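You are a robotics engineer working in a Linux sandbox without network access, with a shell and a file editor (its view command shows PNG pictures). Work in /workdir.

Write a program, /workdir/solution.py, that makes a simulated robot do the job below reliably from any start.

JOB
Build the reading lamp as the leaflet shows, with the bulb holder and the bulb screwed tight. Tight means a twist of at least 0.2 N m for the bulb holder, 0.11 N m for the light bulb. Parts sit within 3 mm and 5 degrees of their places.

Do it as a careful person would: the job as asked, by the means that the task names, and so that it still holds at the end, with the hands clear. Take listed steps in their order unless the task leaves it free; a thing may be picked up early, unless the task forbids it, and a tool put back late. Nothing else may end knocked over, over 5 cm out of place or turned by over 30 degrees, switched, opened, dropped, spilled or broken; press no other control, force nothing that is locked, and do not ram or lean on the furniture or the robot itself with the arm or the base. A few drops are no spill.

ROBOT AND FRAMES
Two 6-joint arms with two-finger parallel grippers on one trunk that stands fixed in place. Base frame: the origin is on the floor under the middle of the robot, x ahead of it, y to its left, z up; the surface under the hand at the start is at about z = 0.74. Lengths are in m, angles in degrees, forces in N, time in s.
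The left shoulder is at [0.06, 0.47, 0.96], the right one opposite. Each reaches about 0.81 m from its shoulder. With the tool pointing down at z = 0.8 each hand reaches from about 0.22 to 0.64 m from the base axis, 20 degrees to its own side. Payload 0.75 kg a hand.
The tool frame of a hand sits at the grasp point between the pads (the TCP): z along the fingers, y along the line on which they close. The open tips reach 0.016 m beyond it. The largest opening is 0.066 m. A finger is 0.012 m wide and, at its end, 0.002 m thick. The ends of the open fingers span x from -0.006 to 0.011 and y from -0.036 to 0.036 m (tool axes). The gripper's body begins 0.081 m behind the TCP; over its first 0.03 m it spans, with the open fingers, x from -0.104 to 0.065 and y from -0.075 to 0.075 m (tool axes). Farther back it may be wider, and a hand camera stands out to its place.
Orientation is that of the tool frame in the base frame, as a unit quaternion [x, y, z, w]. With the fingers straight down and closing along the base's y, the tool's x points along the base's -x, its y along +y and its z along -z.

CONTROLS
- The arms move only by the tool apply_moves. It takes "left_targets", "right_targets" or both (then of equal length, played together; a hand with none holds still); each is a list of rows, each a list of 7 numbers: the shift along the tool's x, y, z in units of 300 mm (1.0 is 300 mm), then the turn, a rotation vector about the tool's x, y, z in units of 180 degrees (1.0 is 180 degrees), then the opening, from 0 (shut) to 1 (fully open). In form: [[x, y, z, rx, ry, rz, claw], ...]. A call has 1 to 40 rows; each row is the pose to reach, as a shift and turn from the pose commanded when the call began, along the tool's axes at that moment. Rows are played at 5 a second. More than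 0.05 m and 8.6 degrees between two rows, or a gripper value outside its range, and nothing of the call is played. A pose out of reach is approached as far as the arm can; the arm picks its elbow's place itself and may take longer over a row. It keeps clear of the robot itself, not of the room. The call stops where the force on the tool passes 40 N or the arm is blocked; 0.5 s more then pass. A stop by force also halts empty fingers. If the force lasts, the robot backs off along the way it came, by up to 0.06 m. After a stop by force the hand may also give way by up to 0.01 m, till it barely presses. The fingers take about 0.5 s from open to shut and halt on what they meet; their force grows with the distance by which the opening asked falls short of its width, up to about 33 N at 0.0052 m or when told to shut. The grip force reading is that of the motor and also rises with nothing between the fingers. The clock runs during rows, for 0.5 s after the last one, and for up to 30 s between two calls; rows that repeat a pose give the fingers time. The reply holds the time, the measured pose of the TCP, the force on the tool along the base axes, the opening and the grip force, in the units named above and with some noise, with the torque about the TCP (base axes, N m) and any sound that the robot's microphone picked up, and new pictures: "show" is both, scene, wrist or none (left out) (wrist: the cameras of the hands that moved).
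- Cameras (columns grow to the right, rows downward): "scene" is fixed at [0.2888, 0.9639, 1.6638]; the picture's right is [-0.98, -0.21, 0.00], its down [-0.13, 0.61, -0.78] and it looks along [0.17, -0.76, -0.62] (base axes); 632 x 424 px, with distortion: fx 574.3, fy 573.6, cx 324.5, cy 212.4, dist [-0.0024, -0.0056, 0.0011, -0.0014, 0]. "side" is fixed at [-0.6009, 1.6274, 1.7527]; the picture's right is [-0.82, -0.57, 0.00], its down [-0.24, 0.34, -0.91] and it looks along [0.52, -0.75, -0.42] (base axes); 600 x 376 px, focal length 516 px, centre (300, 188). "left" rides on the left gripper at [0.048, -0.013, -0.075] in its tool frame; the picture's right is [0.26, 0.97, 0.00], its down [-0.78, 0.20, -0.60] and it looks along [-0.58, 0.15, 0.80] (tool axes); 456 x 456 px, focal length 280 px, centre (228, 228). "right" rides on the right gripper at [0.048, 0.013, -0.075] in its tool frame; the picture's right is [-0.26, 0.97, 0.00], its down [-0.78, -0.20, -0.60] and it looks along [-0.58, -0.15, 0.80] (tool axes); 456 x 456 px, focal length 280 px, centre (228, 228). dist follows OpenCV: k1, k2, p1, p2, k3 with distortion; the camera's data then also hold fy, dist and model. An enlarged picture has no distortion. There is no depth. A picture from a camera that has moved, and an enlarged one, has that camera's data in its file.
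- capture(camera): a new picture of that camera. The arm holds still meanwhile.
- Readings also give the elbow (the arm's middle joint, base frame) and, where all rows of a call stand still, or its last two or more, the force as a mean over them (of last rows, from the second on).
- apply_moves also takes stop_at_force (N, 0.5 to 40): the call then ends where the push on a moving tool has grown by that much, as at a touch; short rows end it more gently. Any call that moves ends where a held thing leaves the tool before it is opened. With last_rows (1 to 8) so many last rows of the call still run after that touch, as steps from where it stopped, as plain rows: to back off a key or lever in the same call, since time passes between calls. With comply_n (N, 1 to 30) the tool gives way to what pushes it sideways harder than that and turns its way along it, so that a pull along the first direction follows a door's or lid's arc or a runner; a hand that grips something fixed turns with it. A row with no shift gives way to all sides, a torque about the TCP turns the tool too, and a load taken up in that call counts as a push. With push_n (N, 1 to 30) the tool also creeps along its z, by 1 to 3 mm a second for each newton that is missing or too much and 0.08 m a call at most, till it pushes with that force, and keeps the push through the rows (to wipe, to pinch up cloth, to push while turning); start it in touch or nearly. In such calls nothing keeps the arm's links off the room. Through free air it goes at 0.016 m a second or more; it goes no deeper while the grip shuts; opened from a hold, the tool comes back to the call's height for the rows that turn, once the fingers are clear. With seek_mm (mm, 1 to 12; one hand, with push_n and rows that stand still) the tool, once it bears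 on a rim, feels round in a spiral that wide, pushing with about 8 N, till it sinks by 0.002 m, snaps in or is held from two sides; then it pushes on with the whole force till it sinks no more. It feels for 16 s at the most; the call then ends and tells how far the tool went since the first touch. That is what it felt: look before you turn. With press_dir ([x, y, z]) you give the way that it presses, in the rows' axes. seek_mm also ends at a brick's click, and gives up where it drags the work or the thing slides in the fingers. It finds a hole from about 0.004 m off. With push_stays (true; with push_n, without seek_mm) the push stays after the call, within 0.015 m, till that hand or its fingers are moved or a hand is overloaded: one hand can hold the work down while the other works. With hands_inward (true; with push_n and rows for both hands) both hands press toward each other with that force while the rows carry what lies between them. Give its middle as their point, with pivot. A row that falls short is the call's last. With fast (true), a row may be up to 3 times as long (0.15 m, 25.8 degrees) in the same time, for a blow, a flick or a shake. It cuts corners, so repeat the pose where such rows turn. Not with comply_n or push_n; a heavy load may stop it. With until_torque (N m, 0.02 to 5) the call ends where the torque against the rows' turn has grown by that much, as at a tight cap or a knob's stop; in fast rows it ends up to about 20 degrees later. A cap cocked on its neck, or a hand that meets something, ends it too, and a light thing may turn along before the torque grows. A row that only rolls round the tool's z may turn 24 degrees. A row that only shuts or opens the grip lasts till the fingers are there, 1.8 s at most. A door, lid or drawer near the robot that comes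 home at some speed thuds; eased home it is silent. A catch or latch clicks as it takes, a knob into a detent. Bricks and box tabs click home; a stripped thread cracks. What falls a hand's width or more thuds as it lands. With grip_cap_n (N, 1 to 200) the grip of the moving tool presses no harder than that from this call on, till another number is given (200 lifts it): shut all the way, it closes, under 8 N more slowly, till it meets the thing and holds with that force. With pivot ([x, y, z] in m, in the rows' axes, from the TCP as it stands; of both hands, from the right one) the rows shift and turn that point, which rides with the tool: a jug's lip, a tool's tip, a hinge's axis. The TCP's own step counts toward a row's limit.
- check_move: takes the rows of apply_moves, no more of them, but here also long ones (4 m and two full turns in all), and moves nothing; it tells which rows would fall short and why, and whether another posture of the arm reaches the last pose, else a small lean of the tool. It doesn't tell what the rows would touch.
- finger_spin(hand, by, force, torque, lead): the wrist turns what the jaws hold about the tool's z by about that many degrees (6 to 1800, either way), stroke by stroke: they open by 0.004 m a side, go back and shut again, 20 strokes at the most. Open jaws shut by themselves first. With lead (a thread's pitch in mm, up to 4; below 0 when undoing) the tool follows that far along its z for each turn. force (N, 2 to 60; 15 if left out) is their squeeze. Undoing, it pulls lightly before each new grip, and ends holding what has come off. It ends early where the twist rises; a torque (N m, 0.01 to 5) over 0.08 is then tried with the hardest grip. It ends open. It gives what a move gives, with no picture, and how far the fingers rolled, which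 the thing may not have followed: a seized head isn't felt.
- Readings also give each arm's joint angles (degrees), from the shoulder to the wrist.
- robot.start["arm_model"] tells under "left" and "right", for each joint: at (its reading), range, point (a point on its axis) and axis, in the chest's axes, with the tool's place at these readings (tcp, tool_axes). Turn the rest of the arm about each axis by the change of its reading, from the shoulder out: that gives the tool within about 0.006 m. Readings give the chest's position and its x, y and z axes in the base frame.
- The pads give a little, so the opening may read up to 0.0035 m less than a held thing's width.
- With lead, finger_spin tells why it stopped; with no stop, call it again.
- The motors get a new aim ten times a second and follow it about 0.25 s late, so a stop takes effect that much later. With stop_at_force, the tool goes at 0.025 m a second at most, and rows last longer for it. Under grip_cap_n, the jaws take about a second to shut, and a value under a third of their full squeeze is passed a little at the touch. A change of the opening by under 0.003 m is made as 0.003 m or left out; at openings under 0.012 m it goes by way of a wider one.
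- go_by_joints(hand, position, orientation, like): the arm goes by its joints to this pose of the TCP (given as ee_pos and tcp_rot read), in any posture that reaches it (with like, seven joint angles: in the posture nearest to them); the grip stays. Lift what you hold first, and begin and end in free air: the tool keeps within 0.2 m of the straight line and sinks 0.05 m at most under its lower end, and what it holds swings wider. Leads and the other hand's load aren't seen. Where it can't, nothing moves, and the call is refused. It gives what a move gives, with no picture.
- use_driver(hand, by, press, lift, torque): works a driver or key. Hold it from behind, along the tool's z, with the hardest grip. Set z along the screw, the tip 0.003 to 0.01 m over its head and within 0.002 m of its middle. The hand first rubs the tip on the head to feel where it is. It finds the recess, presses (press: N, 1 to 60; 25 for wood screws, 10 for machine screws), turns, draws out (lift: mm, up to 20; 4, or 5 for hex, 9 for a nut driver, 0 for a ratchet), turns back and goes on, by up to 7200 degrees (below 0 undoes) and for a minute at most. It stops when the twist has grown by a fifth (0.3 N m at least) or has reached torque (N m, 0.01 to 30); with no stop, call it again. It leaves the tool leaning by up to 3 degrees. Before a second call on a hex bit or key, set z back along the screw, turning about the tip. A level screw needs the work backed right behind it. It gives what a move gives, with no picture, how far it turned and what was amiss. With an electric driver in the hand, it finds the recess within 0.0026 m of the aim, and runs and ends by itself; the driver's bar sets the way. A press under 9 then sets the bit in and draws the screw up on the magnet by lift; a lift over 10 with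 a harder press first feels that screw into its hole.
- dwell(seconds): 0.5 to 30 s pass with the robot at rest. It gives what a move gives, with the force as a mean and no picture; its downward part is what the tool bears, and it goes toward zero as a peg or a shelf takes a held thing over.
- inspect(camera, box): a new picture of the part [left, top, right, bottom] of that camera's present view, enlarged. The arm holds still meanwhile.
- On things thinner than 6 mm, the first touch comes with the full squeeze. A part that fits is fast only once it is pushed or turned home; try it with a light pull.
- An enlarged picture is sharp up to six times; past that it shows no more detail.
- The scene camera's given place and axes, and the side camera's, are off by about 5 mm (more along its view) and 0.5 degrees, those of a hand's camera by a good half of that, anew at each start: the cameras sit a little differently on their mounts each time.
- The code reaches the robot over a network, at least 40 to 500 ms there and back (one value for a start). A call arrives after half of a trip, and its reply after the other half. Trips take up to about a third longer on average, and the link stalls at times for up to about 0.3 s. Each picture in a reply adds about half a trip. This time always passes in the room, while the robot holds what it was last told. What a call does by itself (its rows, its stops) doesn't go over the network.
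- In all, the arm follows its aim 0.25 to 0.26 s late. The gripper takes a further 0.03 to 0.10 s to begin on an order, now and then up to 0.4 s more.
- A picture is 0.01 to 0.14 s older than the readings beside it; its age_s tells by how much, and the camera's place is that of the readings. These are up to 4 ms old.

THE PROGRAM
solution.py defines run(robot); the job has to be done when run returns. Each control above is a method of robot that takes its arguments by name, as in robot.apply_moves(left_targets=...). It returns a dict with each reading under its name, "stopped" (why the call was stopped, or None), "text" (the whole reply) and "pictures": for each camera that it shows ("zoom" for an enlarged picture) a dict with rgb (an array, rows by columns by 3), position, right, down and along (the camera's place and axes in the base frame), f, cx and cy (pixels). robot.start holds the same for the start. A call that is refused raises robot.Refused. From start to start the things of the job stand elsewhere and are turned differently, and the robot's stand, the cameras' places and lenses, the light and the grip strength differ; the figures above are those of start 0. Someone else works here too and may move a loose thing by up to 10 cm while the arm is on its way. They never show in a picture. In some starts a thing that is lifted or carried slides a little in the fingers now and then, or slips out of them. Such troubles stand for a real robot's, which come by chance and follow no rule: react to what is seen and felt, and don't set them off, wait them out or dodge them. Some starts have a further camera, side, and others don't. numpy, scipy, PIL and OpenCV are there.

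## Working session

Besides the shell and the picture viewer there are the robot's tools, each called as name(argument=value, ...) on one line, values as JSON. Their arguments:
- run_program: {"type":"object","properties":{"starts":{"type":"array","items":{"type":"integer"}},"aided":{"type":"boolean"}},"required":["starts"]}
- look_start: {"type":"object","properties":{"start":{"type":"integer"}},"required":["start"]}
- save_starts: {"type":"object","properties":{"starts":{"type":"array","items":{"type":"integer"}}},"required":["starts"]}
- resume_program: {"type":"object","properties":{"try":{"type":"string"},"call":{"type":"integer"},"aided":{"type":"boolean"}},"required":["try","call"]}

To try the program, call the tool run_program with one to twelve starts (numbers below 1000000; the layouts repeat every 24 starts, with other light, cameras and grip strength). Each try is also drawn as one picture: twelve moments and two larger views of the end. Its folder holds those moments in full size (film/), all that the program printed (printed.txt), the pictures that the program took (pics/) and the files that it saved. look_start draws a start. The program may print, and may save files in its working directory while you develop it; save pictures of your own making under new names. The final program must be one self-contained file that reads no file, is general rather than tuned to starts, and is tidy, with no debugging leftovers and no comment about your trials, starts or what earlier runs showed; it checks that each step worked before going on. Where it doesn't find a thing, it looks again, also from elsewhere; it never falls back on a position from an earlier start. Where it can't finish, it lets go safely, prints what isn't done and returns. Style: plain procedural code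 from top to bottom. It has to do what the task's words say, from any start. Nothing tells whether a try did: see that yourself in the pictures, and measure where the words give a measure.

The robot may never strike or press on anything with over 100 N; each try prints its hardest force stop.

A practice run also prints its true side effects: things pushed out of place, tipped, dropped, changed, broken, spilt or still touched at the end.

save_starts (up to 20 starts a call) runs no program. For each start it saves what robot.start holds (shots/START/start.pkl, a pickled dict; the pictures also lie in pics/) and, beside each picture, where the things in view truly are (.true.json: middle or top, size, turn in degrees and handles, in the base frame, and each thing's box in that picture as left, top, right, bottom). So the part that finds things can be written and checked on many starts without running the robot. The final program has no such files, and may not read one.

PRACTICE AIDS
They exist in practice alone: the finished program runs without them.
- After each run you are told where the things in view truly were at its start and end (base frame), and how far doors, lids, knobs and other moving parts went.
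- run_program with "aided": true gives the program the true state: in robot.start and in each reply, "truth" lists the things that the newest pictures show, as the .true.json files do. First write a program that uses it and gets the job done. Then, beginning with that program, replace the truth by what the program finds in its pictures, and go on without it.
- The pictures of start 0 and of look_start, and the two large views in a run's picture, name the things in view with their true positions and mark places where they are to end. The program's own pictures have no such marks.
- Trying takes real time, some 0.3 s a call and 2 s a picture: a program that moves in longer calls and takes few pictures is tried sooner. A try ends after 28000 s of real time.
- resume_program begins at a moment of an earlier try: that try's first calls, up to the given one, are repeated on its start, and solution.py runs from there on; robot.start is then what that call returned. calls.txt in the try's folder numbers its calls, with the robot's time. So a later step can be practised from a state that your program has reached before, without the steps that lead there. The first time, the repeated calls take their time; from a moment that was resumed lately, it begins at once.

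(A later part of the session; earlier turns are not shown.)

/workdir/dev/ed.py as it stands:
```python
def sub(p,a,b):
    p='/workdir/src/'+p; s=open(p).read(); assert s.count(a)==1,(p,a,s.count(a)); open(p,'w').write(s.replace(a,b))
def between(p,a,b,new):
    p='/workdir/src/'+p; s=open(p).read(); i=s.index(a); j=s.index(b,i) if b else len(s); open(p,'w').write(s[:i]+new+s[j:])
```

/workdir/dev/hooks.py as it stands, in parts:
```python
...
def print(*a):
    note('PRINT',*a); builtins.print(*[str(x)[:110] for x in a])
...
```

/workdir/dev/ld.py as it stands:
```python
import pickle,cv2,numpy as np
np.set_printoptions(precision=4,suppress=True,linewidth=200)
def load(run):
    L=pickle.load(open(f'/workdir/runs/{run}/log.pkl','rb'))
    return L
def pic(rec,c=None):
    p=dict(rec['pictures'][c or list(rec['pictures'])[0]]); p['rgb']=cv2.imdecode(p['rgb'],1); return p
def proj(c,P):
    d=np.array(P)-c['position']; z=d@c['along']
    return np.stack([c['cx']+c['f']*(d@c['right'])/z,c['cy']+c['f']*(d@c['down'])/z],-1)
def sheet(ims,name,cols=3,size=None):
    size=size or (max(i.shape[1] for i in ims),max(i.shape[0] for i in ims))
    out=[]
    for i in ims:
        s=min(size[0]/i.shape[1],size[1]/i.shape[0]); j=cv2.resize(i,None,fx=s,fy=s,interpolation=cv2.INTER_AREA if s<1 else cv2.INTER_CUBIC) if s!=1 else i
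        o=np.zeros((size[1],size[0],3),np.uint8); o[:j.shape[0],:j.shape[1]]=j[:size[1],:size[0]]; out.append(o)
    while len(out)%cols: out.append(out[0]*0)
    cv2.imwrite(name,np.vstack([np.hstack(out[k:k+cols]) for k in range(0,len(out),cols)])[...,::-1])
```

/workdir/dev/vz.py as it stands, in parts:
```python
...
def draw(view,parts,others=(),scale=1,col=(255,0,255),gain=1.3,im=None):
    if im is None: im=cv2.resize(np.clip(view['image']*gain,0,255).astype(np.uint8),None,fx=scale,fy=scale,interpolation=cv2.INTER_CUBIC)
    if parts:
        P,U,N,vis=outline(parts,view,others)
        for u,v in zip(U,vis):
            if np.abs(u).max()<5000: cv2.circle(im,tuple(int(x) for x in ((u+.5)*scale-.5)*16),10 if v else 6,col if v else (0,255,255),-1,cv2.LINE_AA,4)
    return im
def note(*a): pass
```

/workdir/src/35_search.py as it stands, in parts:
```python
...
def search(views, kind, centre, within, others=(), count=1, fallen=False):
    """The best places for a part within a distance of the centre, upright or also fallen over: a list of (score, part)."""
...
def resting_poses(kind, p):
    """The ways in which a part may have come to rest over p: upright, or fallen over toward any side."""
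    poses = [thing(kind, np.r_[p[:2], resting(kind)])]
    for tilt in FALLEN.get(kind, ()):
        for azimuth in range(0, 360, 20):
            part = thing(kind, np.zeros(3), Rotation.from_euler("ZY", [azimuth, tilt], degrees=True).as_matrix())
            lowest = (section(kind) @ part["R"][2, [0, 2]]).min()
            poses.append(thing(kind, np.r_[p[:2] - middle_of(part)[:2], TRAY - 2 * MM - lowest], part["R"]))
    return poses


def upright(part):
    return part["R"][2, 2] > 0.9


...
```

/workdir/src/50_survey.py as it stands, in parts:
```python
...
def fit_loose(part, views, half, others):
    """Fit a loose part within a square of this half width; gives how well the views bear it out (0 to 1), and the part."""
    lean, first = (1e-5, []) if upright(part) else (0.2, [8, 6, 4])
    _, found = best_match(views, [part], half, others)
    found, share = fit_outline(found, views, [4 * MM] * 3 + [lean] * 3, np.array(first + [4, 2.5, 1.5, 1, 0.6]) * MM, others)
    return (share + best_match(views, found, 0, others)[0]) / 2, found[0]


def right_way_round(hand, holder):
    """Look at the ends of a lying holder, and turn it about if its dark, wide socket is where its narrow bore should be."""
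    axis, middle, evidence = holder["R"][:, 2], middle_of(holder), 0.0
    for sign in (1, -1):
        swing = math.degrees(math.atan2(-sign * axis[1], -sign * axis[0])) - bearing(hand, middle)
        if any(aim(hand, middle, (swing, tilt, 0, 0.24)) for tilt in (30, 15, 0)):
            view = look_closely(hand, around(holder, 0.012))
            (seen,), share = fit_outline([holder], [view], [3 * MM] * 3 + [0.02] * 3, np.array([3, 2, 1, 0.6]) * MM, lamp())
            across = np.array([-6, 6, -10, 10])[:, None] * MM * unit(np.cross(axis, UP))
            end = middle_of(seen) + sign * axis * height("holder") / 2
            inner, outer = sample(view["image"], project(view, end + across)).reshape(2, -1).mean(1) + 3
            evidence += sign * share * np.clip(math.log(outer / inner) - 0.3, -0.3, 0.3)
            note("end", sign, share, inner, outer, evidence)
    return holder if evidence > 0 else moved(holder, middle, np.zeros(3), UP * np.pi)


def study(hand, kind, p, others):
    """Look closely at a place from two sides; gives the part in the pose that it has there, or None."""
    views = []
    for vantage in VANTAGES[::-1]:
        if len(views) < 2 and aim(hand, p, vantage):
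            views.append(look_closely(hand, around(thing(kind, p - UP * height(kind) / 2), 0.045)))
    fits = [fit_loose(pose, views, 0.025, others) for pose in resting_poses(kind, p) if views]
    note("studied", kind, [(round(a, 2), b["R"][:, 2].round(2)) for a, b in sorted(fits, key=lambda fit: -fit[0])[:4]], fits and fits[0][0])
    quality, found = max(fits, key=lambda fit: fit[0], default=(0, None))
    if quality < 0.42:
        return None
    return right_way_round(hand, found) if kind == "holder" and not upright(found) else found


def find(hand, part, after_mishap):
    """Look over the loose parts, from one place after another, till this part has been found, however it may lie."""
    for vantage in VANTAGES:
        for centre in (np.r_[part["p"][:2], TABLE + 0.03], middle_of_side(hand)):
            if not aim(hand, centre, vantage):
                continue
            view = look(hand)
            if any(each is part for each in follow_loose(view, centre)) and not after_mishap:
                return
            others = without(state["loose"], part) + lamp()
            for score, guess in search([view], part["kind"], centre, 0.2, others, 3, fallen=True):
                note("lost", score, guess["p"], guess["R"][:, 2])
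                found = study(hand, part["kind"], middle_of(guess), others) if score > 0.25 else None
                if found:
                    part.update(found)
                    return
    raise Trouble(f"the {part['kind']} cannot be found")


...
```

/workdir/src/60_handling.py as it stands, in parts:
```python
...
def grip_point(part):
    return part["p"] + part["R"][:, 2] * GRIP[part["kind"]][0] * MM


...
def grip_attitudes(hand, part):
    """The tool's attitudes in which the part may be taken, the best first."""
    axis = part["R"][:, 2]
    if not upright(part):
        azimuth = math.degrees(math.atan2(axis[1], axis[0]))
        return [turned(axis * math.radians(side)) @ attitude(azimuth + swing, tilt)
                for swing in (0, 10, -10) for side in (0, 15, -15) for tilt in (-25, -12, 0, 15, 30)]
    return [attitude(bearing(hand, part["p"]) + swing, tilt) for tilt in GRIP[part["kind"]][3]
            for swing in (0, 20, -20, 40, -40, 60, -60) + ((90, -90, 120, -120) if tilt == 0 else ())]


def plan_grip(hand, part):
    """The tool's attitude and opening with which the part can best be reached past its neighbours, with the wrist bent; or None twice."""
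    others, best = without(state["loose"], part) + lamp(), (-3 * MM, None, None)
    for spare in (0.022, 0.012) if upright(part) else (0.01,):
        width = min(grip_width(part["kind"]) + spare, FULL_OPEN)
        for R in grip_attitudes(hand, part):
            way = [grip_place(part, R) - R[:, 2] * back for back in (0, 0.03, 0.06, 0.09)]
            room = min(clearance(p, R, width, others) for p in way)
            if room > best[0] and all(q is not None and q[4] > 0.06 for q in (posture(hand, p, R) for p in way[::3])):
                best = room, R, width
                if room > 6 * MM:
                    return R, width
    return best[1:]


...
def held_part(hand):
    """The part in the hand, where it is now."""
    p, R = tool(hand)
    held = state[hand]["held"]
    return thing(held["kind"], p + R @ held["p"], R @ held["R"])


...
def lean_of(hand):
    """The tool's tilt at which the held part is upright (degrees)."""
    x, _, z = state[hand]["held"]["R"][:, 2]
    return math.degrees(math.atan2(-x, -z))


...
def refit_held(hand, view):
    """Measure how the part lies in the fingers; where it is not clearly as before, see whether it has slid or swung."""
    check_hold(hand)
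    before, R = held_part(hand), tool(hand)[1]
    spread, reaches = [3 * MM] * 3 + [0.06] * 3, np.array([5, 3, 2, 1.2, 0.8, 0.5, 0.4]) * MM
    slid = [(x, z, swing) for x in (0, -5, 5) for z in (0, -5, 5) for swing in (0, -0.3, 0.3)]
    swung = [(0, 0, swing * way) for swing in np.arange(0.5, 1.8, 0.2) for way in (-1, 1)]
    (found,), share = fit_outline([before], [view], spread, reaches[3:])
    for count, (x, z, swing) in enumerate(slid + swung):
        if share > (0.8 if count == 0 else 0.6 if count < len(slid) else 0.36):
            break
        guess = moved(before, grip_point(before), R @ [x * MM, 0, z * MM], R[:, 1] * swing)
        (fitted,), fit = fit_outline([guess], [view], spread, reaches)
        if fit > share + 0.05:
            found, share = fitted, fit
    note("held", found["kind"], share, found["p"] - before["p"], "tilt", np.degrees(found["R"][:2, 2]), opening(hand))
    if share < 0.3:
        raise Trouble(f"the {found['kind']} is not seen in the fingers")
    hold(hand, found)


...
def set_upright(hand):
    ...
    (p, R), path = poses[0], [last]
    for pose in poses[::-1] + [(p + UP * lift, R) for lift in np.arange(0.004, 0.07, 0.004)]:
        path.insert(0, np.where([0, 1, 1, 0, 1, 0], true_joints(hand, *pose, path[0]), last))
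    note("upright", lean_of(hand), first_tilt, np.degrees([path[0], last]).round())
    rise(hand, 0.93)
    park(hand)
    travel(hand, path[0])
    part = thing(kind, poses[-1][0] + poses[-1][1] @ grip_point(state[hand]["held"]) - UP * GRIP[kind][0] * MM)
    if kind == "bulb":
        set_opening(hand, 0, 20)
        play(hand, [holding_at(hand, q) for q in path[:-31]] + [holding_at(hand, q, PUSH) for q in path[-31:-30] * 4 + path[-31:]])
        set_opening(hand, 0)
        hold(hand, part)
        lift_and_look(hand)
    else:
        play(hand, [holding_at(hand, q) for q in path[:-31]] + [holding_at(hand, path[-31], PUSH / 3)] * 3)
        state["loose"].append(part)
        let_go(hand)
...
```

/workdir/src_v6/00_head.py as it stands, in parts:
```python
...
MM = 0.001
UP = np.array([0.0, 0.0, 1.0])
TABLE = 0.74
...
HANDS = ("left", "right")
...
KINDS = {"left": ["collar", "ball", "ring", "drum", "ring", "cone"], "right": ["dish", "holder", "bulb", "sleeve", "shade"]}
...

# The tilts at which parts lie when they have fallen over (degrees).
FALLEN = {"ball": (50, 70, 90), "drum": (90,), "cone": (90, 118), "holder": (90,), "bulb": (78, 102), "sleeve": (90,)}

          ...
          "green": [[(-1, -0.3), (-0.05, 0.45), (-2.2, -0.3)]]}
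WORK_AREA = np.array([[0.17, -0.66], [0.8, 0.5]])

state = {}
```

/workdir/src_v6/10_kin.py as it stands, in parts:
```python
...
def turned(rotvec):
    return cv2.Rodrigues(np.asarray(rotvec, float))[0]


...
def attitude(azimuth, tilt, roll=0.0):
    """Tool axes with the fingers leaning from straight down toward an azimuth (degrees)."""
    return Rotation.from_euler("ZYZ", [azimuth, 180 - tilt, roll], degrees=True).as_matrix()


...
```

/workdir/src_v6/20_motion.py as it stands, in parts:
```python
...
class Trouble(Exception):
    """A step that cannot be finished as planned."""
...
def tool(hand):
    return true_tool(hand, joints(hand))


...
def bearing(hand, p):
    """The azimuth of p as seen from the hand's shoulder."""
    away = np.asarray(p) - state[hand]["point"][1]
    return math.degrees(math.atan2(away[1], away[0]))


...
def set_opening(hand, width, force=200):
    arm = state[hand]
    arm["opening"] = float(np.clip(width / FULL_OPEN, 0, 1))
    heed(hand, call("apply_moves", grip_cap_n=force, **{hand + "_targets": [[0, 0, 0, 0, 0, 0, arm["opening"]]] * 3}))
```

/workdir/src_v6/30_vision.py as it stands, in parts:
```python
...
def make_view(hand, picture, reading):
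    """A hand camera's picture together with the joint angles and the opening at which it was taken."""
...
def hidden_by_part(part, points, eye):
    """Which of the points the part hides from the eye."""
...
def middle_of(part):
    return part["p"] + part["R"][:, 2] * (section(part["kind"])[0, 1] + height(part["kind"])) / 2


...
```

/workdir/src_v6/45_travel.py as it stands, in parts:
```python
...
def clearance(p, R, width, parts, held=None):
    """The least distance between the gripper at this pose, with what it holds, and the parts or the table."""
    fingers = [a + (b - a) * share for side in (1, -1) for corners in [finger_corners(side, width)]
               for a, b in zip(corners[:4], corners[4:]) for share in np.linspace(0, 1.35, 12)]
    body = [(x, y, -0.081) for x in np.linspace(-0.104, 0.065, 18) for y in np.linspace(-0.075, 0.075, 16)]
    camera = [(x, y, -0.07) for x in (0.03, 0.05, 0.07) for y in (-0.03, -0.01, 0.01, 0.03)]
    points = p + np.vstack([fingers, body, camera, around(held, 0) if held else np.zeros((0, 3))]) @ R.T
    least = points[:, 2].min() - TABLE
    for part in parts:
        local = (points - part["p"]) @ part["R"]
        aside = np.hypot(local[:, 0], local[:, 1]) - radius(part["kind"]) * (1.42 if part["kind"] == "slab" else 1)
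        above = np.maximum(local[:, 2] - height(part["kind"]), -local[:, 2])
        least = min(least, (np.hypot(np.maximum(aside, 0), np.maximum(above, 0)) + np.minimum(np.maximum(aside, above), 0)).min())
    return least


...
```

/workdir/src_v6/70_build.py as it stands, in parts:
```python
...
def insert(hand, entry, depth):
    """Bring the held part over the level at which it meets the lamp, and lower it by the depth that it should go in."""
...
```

View /workdir/dev/a.png

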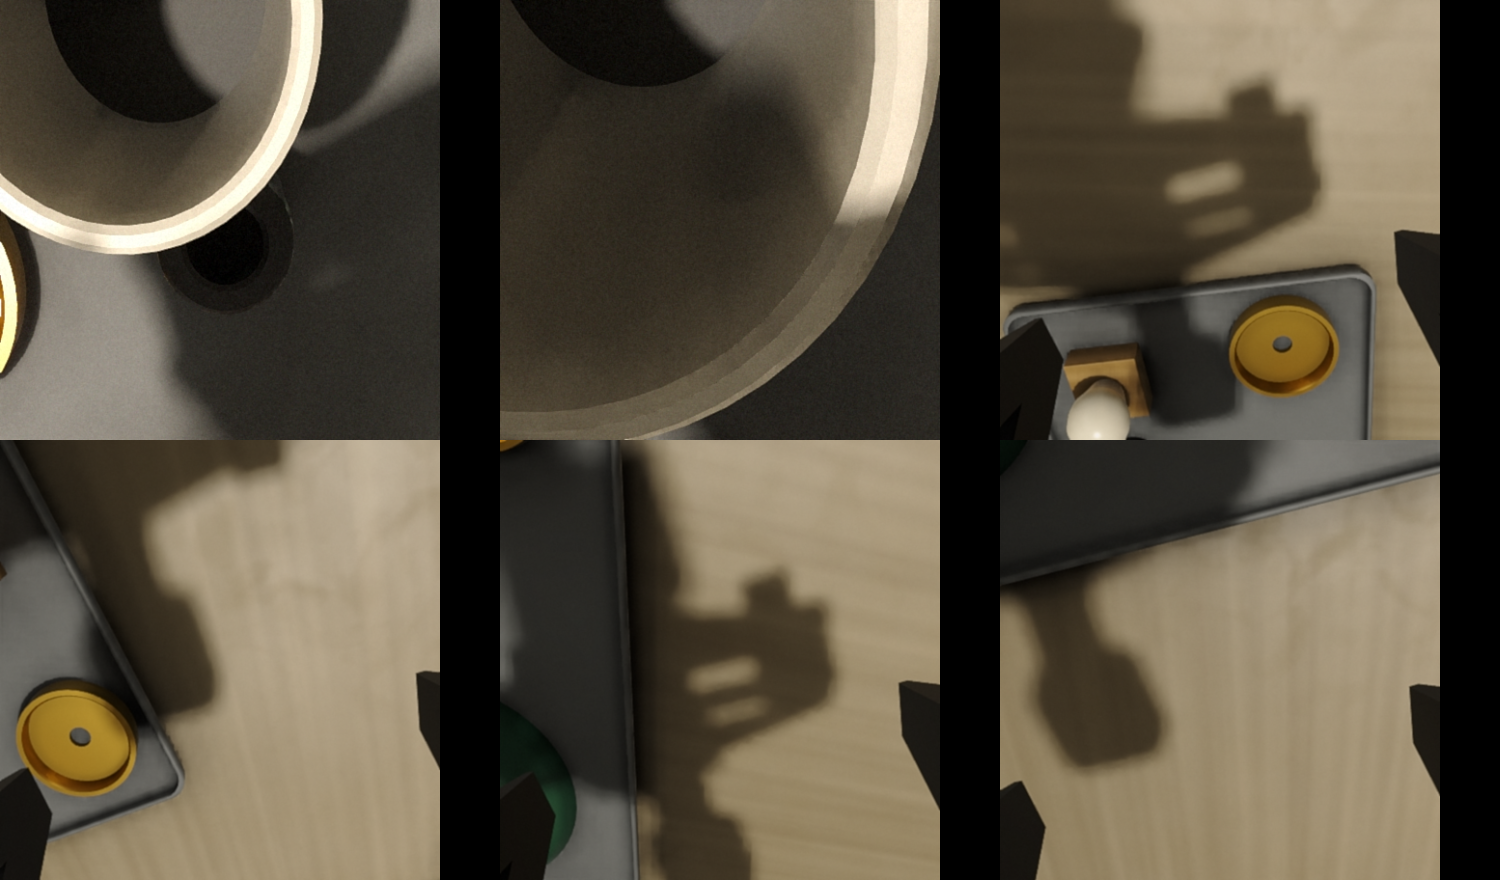

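```bash
cd /workdir/dev; sed -n '/===== sleeve/,/===== dish/p' ../runs/044_start100/notes.txt | cut -c1-150 | grep -B4 "fell short" | head -12; python3 - <<'E'
from vz import *
L={r['n']:r for r in load('044_start100')}
k=0
for n in range(190,420):
    r=L[n]
    if 'out of reach' in r['text'] and k<1:
        k+=1
        for m in range(n-5,n+1): print(m,L[m]['tag'],L[m]['right_ee_pos'],L[m]['right_joint angles'])
        print(r['text'][:500])
state['solids']={}
ims=[]
for n in (625,631,642):
    r=L[n]; state.update(L[n]['state']); state['reading']=r; v=make_view('right',pic(r),r)
    ims.append(draw(v,[held_part('right')] if state['right']['held'] else [p for p in state['loose'] if p['kind']=='bulb']))
    print([(t['centre'],t['tilt']) for t in r['truth'] if t['name']=='light bulb'])
ims.append(pic(L[650])['rgb'])
sheet(ims,'a.png',4,(456,456))
E
```

```text
  #250 studied sleeve [(0.29, array([ 0.14, -0.98, -0.11])), (0.29, array([-0.14,  0.98,  0.11])), (0.26, array([-0.5 ,  0.86,  0.08])), (0.25, array(
  #250 lost 0.3849 [ 0.1657 -0.1929  0.769 ] [ 0.9397 -0.342   0.    ]
  #256 studied sleeve [(0.57, array([-0.4 , -0.92, -0.  ])), (0.57, array([0.4 , 0.92, 0.  ])), (0.34, array([-0.34, -0.94, -0.04])), (0.34, array([0.
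  #259 refit sleeve 0.4768 [ 0.2485 -0.1684  0.7637] [-0.0001  0.0001 -0.0017] [-0.4022 -0.9152  0.0238]
  #260 PRINT Looking again, as the right arm fell short.
--
  #363 lost 0.3542 [ 0.2078 -0.2579  0.769 ] [0.5   0.866 0.   ]
  #369 studied sleeve [(0.56, array([0.41, 0.91, 0.01])), (0.56, array([-0.41, -0.91, -0.01])), (0.56, array([0.41, 0.91, 0.01])), (0.56, array([-0.41
  #372 refit sleeve 0.7583 [ 0.2098 -0.2566  0.7678] [-0.0002 -0.0002  0.0024] [ 0.4076  0.9127 -0.0273]
  #374 refit sleeve 0.7493 [ 0.21   -0.257   0.7663] [ 0.0002 -0.0004 -0.0015] [ 0.4058  0.914  -0.0012]
  #377 PRINT Looking again, as the right arm fell short.
--
255 dwell [0.2234, -0.2437, 0.9591] [52.9, -10.6, 0.0, 121.5, 1.9, 70.4, -77.2]
256 inspect [0.2234, -0.2437, 0.9591] [52.9, -10.6, 0.0, 121.5, 1.9, 70.4, -77.2]
257 go_by_joints [0.2097, -0.2484, 0.8919] [53.0, -12.9, 0.0, 139.1, 5.8, 44.0, 168.8]
258 dwell [0.2095, -0.2486, 0.8917] [53.0, -12.9, 0.0, 139.2, 5.7, 44.0, 168.8]
259 inspect [0.2095, -0.2486, 0.8917] [53.0, -12.9, 0.0, 139.2, 5.7, 44.0, 168.8]
260 apply_moves [0.2111, -0.245, 0.8452] [53.2, -4.6, 0.0, 142.4, 7.3, 32.6, 167.0]
t: 533.0
left_ee_pos: [0.2961, 0.3863, 1.0786]
left_tcp_rot: [0.202, 0.977, 0.005, 0.072]
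left_wrist_force: [-0.2, -0.1, -0.2]
left_moment: [0.01, 0.06, 0.0]
left_gripper_width: 0.0661
left_grip_force: 0.1
left_joint angles: [21.1, -25.8, 0.0, 112.0, -2.0, 85.8, -2.3]
left_elbow: [-0.012, 0.4981, 1.2559]
right_ee_pos: [0.2111, -0.245, 0.8452]
right_tcp_rot: [0.86, 0.501, 0.065, -0.065]
right_wrist_force: [0.5, 2.0, 4.8]
right_moment: [-0.2, 0.09, 0.08]
right_gripper_width: 0.0655
right_grip_forc
[([0.377, -0.166, 0.753], 80)]
[([0.377, -0.166, 0.783], 80)]
[([0.453, -0.169, 0.807], 128)]
```

View /workdir/dev/a.png

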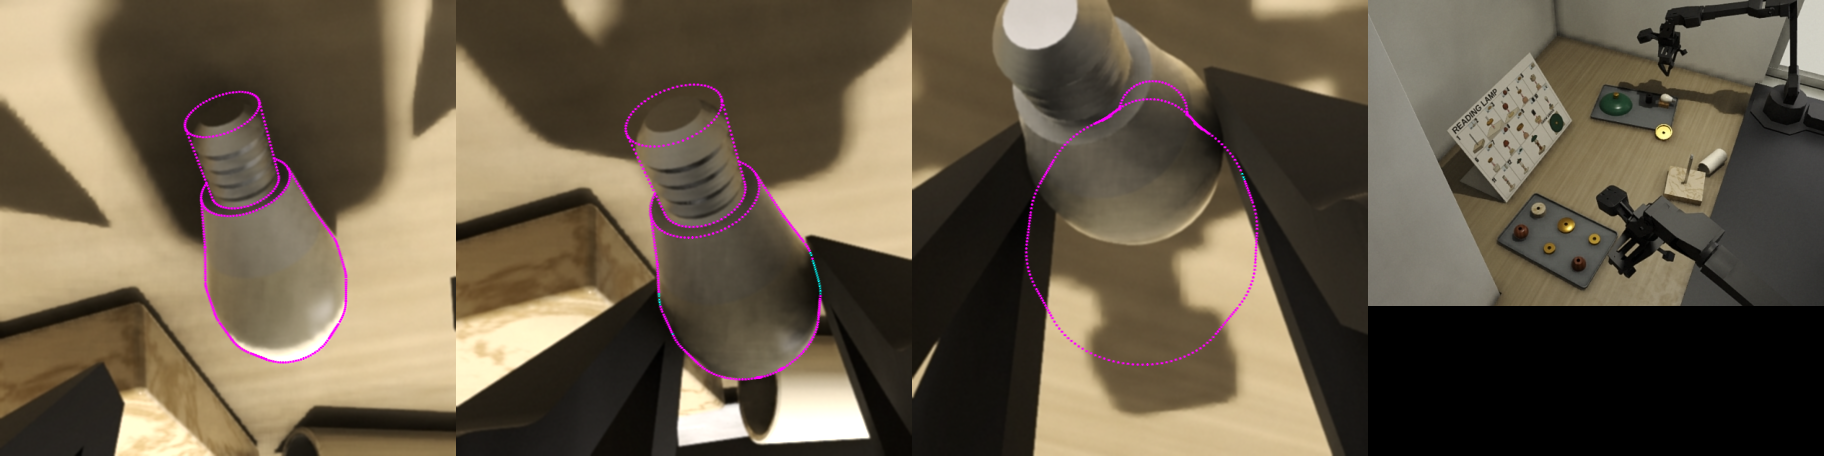

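```bash
cd /workdir; cat > /tmp/ed4.py <<'E'
import sys; sys.path.insert(0,'/workdir/dev')
from ed import *
sub('00_head.py','''WORK_AREA = np.array([[0.17, -0.66], [0.8, 0.5]])
''','''
# The work area, and the pillar and the wall beside it, each by its least and greatest x and y.
WORK_AREA = np.array([[0.17, -0.66], [0.8, 0.5]])
WALLS = np.array([[[0.62, 0.45], [2, 2]], [[-2, -2], [2, -0.72]]])
''')
sub('00_head.py','''# The tilts at which parts lie when they have fallen over (degrees).
''','''# The tilt at which a part leans on a tray's rim, and those at which parts lie when they have fallen over (degrees).
LEANING = 20
''')
sub('45_travel.py','''and the parts or the table."""''','''and the parts, the table or the walls."""''')
sub('45_travel.py','''    camera = [(x, y, -0.07)''','''    body += [(x, y, -0.15) for x in (-0.14, -0.04, 0.065) for y in (-0.075, 0.075)]
    camera = [(x, y, -0.07)''')
sub('45_travel.py','''    least = points[:, 2].min() - TABLE
''','''    least = min(points[:, 2].min() - TABLE, *(np.maximum(low - points[:, :2], points[:, :2] - high).max(1).min() for low, high in WALLS))
''')
sub('35_search.py','''upright, or fallen over toward any side."""''','''upright, or leaning or fallen over toward any side."""''')
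sub('35_search.py','for tilt in FALLEN.get(kind, ()):','for tilt in (LEANING, *FALLEN.get(kind, ())):')
sub('35_search.py','''    return part["R"][2, 2] > 0.9
''','''    return part["R"][2, 2] > 0.999


def lying(part):
    return part["R"][2, 2] < 0.8
''')
sub('50_survey.py','(swing, tilt, 0, 0.24)) for tilt in (30, 15, 0)):','(swing, tilt, 0, 0.28)) for tilt in (25, 12, 0)):')
sub('50_survey.py','return holder if evidence > 0 else','return holder if evidence >= 0 else')
sub('50_survey.py','max(fits, key=lambda fit: fit[0], default=(0, None))','max(fits, key=lambda fit: fit[0] + 0.04 * upright(fit[1]), default=(0, None))')
sub('50_survey.py','''kind == "holder" and not upright(found)''','''kind == "holder" and lying(found)''')
between('50_survey.py','''            for score, guess in search([view], part["kind"], centre''','''    raise Trouble(f"the {part['kind']} cannot be found")''','''            guesses = search([view], part["kind"], centre, 0.2, others, 5, fallen=True)
            fits = [fit_loose(guess, [view], 4 * MM, others) for score, guess in guesses if score > 0.2]
            for quality, guess in sorted(fits, key=lambda fit: -fit[0]):
                note("lost", quality, middle_of(guess), guess["R"][:, 2])
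                found = study(hand, part["kind"], middle_of(guess), others) if quality > 0.38 else None
                if found:
                    part.update(found)
                    return
''')
sub('60_handling.py','''    if not upright(part):
        azimuth''','''    if lying(part):
        azimuth''')
sub('60_handling.py','''    return [attitude(bearing(hand, part["p"]) + swing, tilt) for tilt''','''    return [turned(np.cross(UP, axis)) @ attitude(bearing(hand, part["p"]) + swing, tilt) for tilt''')
sub('60_handling.py','''with which the part can best be reached past its neighbours, with the wrist bent; or None twice."""''','''with which the part is best seen and reached past its neighbours; or None twice."""''')
sub('60_handling.py','for spare in (0.022, 0.012) if upright(part) else (0.01,):','for spare in (0.01,) if lying(part) else (0.022, 0.012):')
sub('60_handling.py','''            if room > best[0] and all(''','''            hidden = any(hidden_by_part(other, grip_point(part)[None], way[1] + R @ state[hand]["camera_at"])[0] for other in others)
            if room > best[0] and not hidden and all(''')
sub('60_handling.py','np.arange(0.5, 1.8, 0.2)','np.arange(0.5, 3, 0.2)')
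sub('60_handling.py','''    if kind == "bulb":
        set_opening(hand, 0, 20)''','''    if kind == "bulb" and abs(lean_of(hand) - first_tilt) < 35:
        set_opening(hand, 0, 20)''')
E
python3 /tmp/ed4.py; cd dev; cat > t56.py <<'E'
# how near the walls the hands came in earlier runs; and whether plan_grip still picks the same attitudes
from vz import *
state['solids']={}
for f in sorted(glob.glob('/workdir/runs/041_start*')):
    L=load(f.split('/')[-1]); w={h:(1,0) for h in HANDS}; bad=[]
    for r in L[1:]:
        if 'state' not in r: continue
        state.update(r['state']); state['reading']=r
        if r['tag']=='go_by_joints':
            h=r['args']['hand']; p,R=tool(h); TABLE=0
            w[h]=min(w[h],(round(clearance(p,R,.066,[]),3),r['n'])); TABLE=.74
    Ld={r['n']:r for r in L}
    for l in open(f+'/notes.txt'):
        x=l.split()
        if x[1]=='=====':
            n=int(x[0][1:]); state.update(Ld[n]['state']); state['reading']=Ld[n]; h='left' if x[2] in KINDS['left'] else 'right'
            part=next(p for p in state['loose'] if p['kind']==x[2]); R,wd=plan_grip(h,part)
            i=[k for k,a in enumerate(grip_attitudes(h,part)) if R is not None and np.allclose(a,R)]
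            if i!=[0]: bad.append((x[2],i))
    print(f[-8:],w,bad,flush=True)
E
timeout 570 python3 t56.py
```

```text
start100 {'left': (np.float64(0.038), 13), 'right': (np.float64(0.094), 24)} []
start101 {'left': (np.float64(0.031), 13), 'right': (np.float64(0.09), 24)} []
start102 {'left': (np.float64(0.022), 13), 'right': (np.float64(0.104), 667)} [('dish', [2])]
start103 {'left': (np.float64(0.049), 91), 'right': (np.float64(0.073), 24)} []
start104 {'left': (np.float64(0.038), 13), 'right': (np.float64(0.087), 24)} [('dish', [2])]
start105 {'left': (np.float64(0.016), 13), 'right': (np.float64(0.112), 22)} []
start106 {'left': (np.float64(0.02), 13), 'right': (np.float64(0.06), 22)} [('drum', [7])]
start107 {'left': (np.float64(0.028), 13), 'right': (np.float64(0.083), 22)} []
start108 {'left': (np.float64(-0.033), 180), 'right': (np.float64(0.112), 681)} []
start109 {'left': (np.float64(0.043), 13), 'right': (np.float64(0.061), 24)} [('drum', [7])]
start110 {'left': (np.float64(0.013), 13), 'right': (np.float64(0.117), 22)} []
start111 {'left': (np.float64(0.024), 13), 'right': (np.float64(0.115), 22)} []
```

```bash
cd /workdir && ls src dev | head -150 && wc -l src/*.py
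```

```text
dev:
a.png
an2.py
an3.py
an4.py
an5.py
an6.py
b.png
c.png
e1.py
e10.py
e11.py
e12.py
e13.py
e14.py
e15.py
e16.py
e17.py
e18.py
e19.py
e2.py
e20.py
e21.py
e22.py
e23.py
e24.py
e25.py
e26.py
e27.py
e28.py
e29.py
e3.py
e30.py
e31.py
e32.py
e4.py
e5.py
e6.py
e7.py
e8.py
e9.py
ed.py
hooks.py
job.py
kin.py
ld.py
lib0.py
mk.sh
mot.py
o1.txt
o2.txt
ov.py
ov2.py
sh.py
sheet0.png
sheet1.png
t1.py
t10.py
t11.py
t12.py
t13.py
t14.py
t15.py
t16.py
t17.py
t18.py
t19.py
t2.py
t3.py
t30.py
t31.py
t32.py
t33.py
t34.py
t35.py
t36.py
t37.py
t38.py
t39.py
t4.py
t40.py
t41.py
t42.py
t43.py
t44.py
t45.py
t46.py
t47.py
t48.py
t49.py
t5.py
t50.py
t51.py
t52.py
t53.py
t54.py
t55.py
t56.py
t6.py
t7.py
t8.py
t9.py
tab.py
vz.py

src:
00_head.py
10_kin.py
20_motion.py
30_vision.py
35_search.py
40_calib.py
45_travel.py
50_survey.py
60_handling.py
70_build.py
90_run.py
   68 src/00_head.py
   86 src/10_kin.py
  148 src/20_motion.py
  223 src/30_vision.py
  171 src/35_search.py
   93 src/40_calib.py
  106 src/45_travel.py
  183 src/50_survey.py
  227 src/60_handling.py
  261 src/70_build.py
  139 src/90_run.py
 1705 total
```

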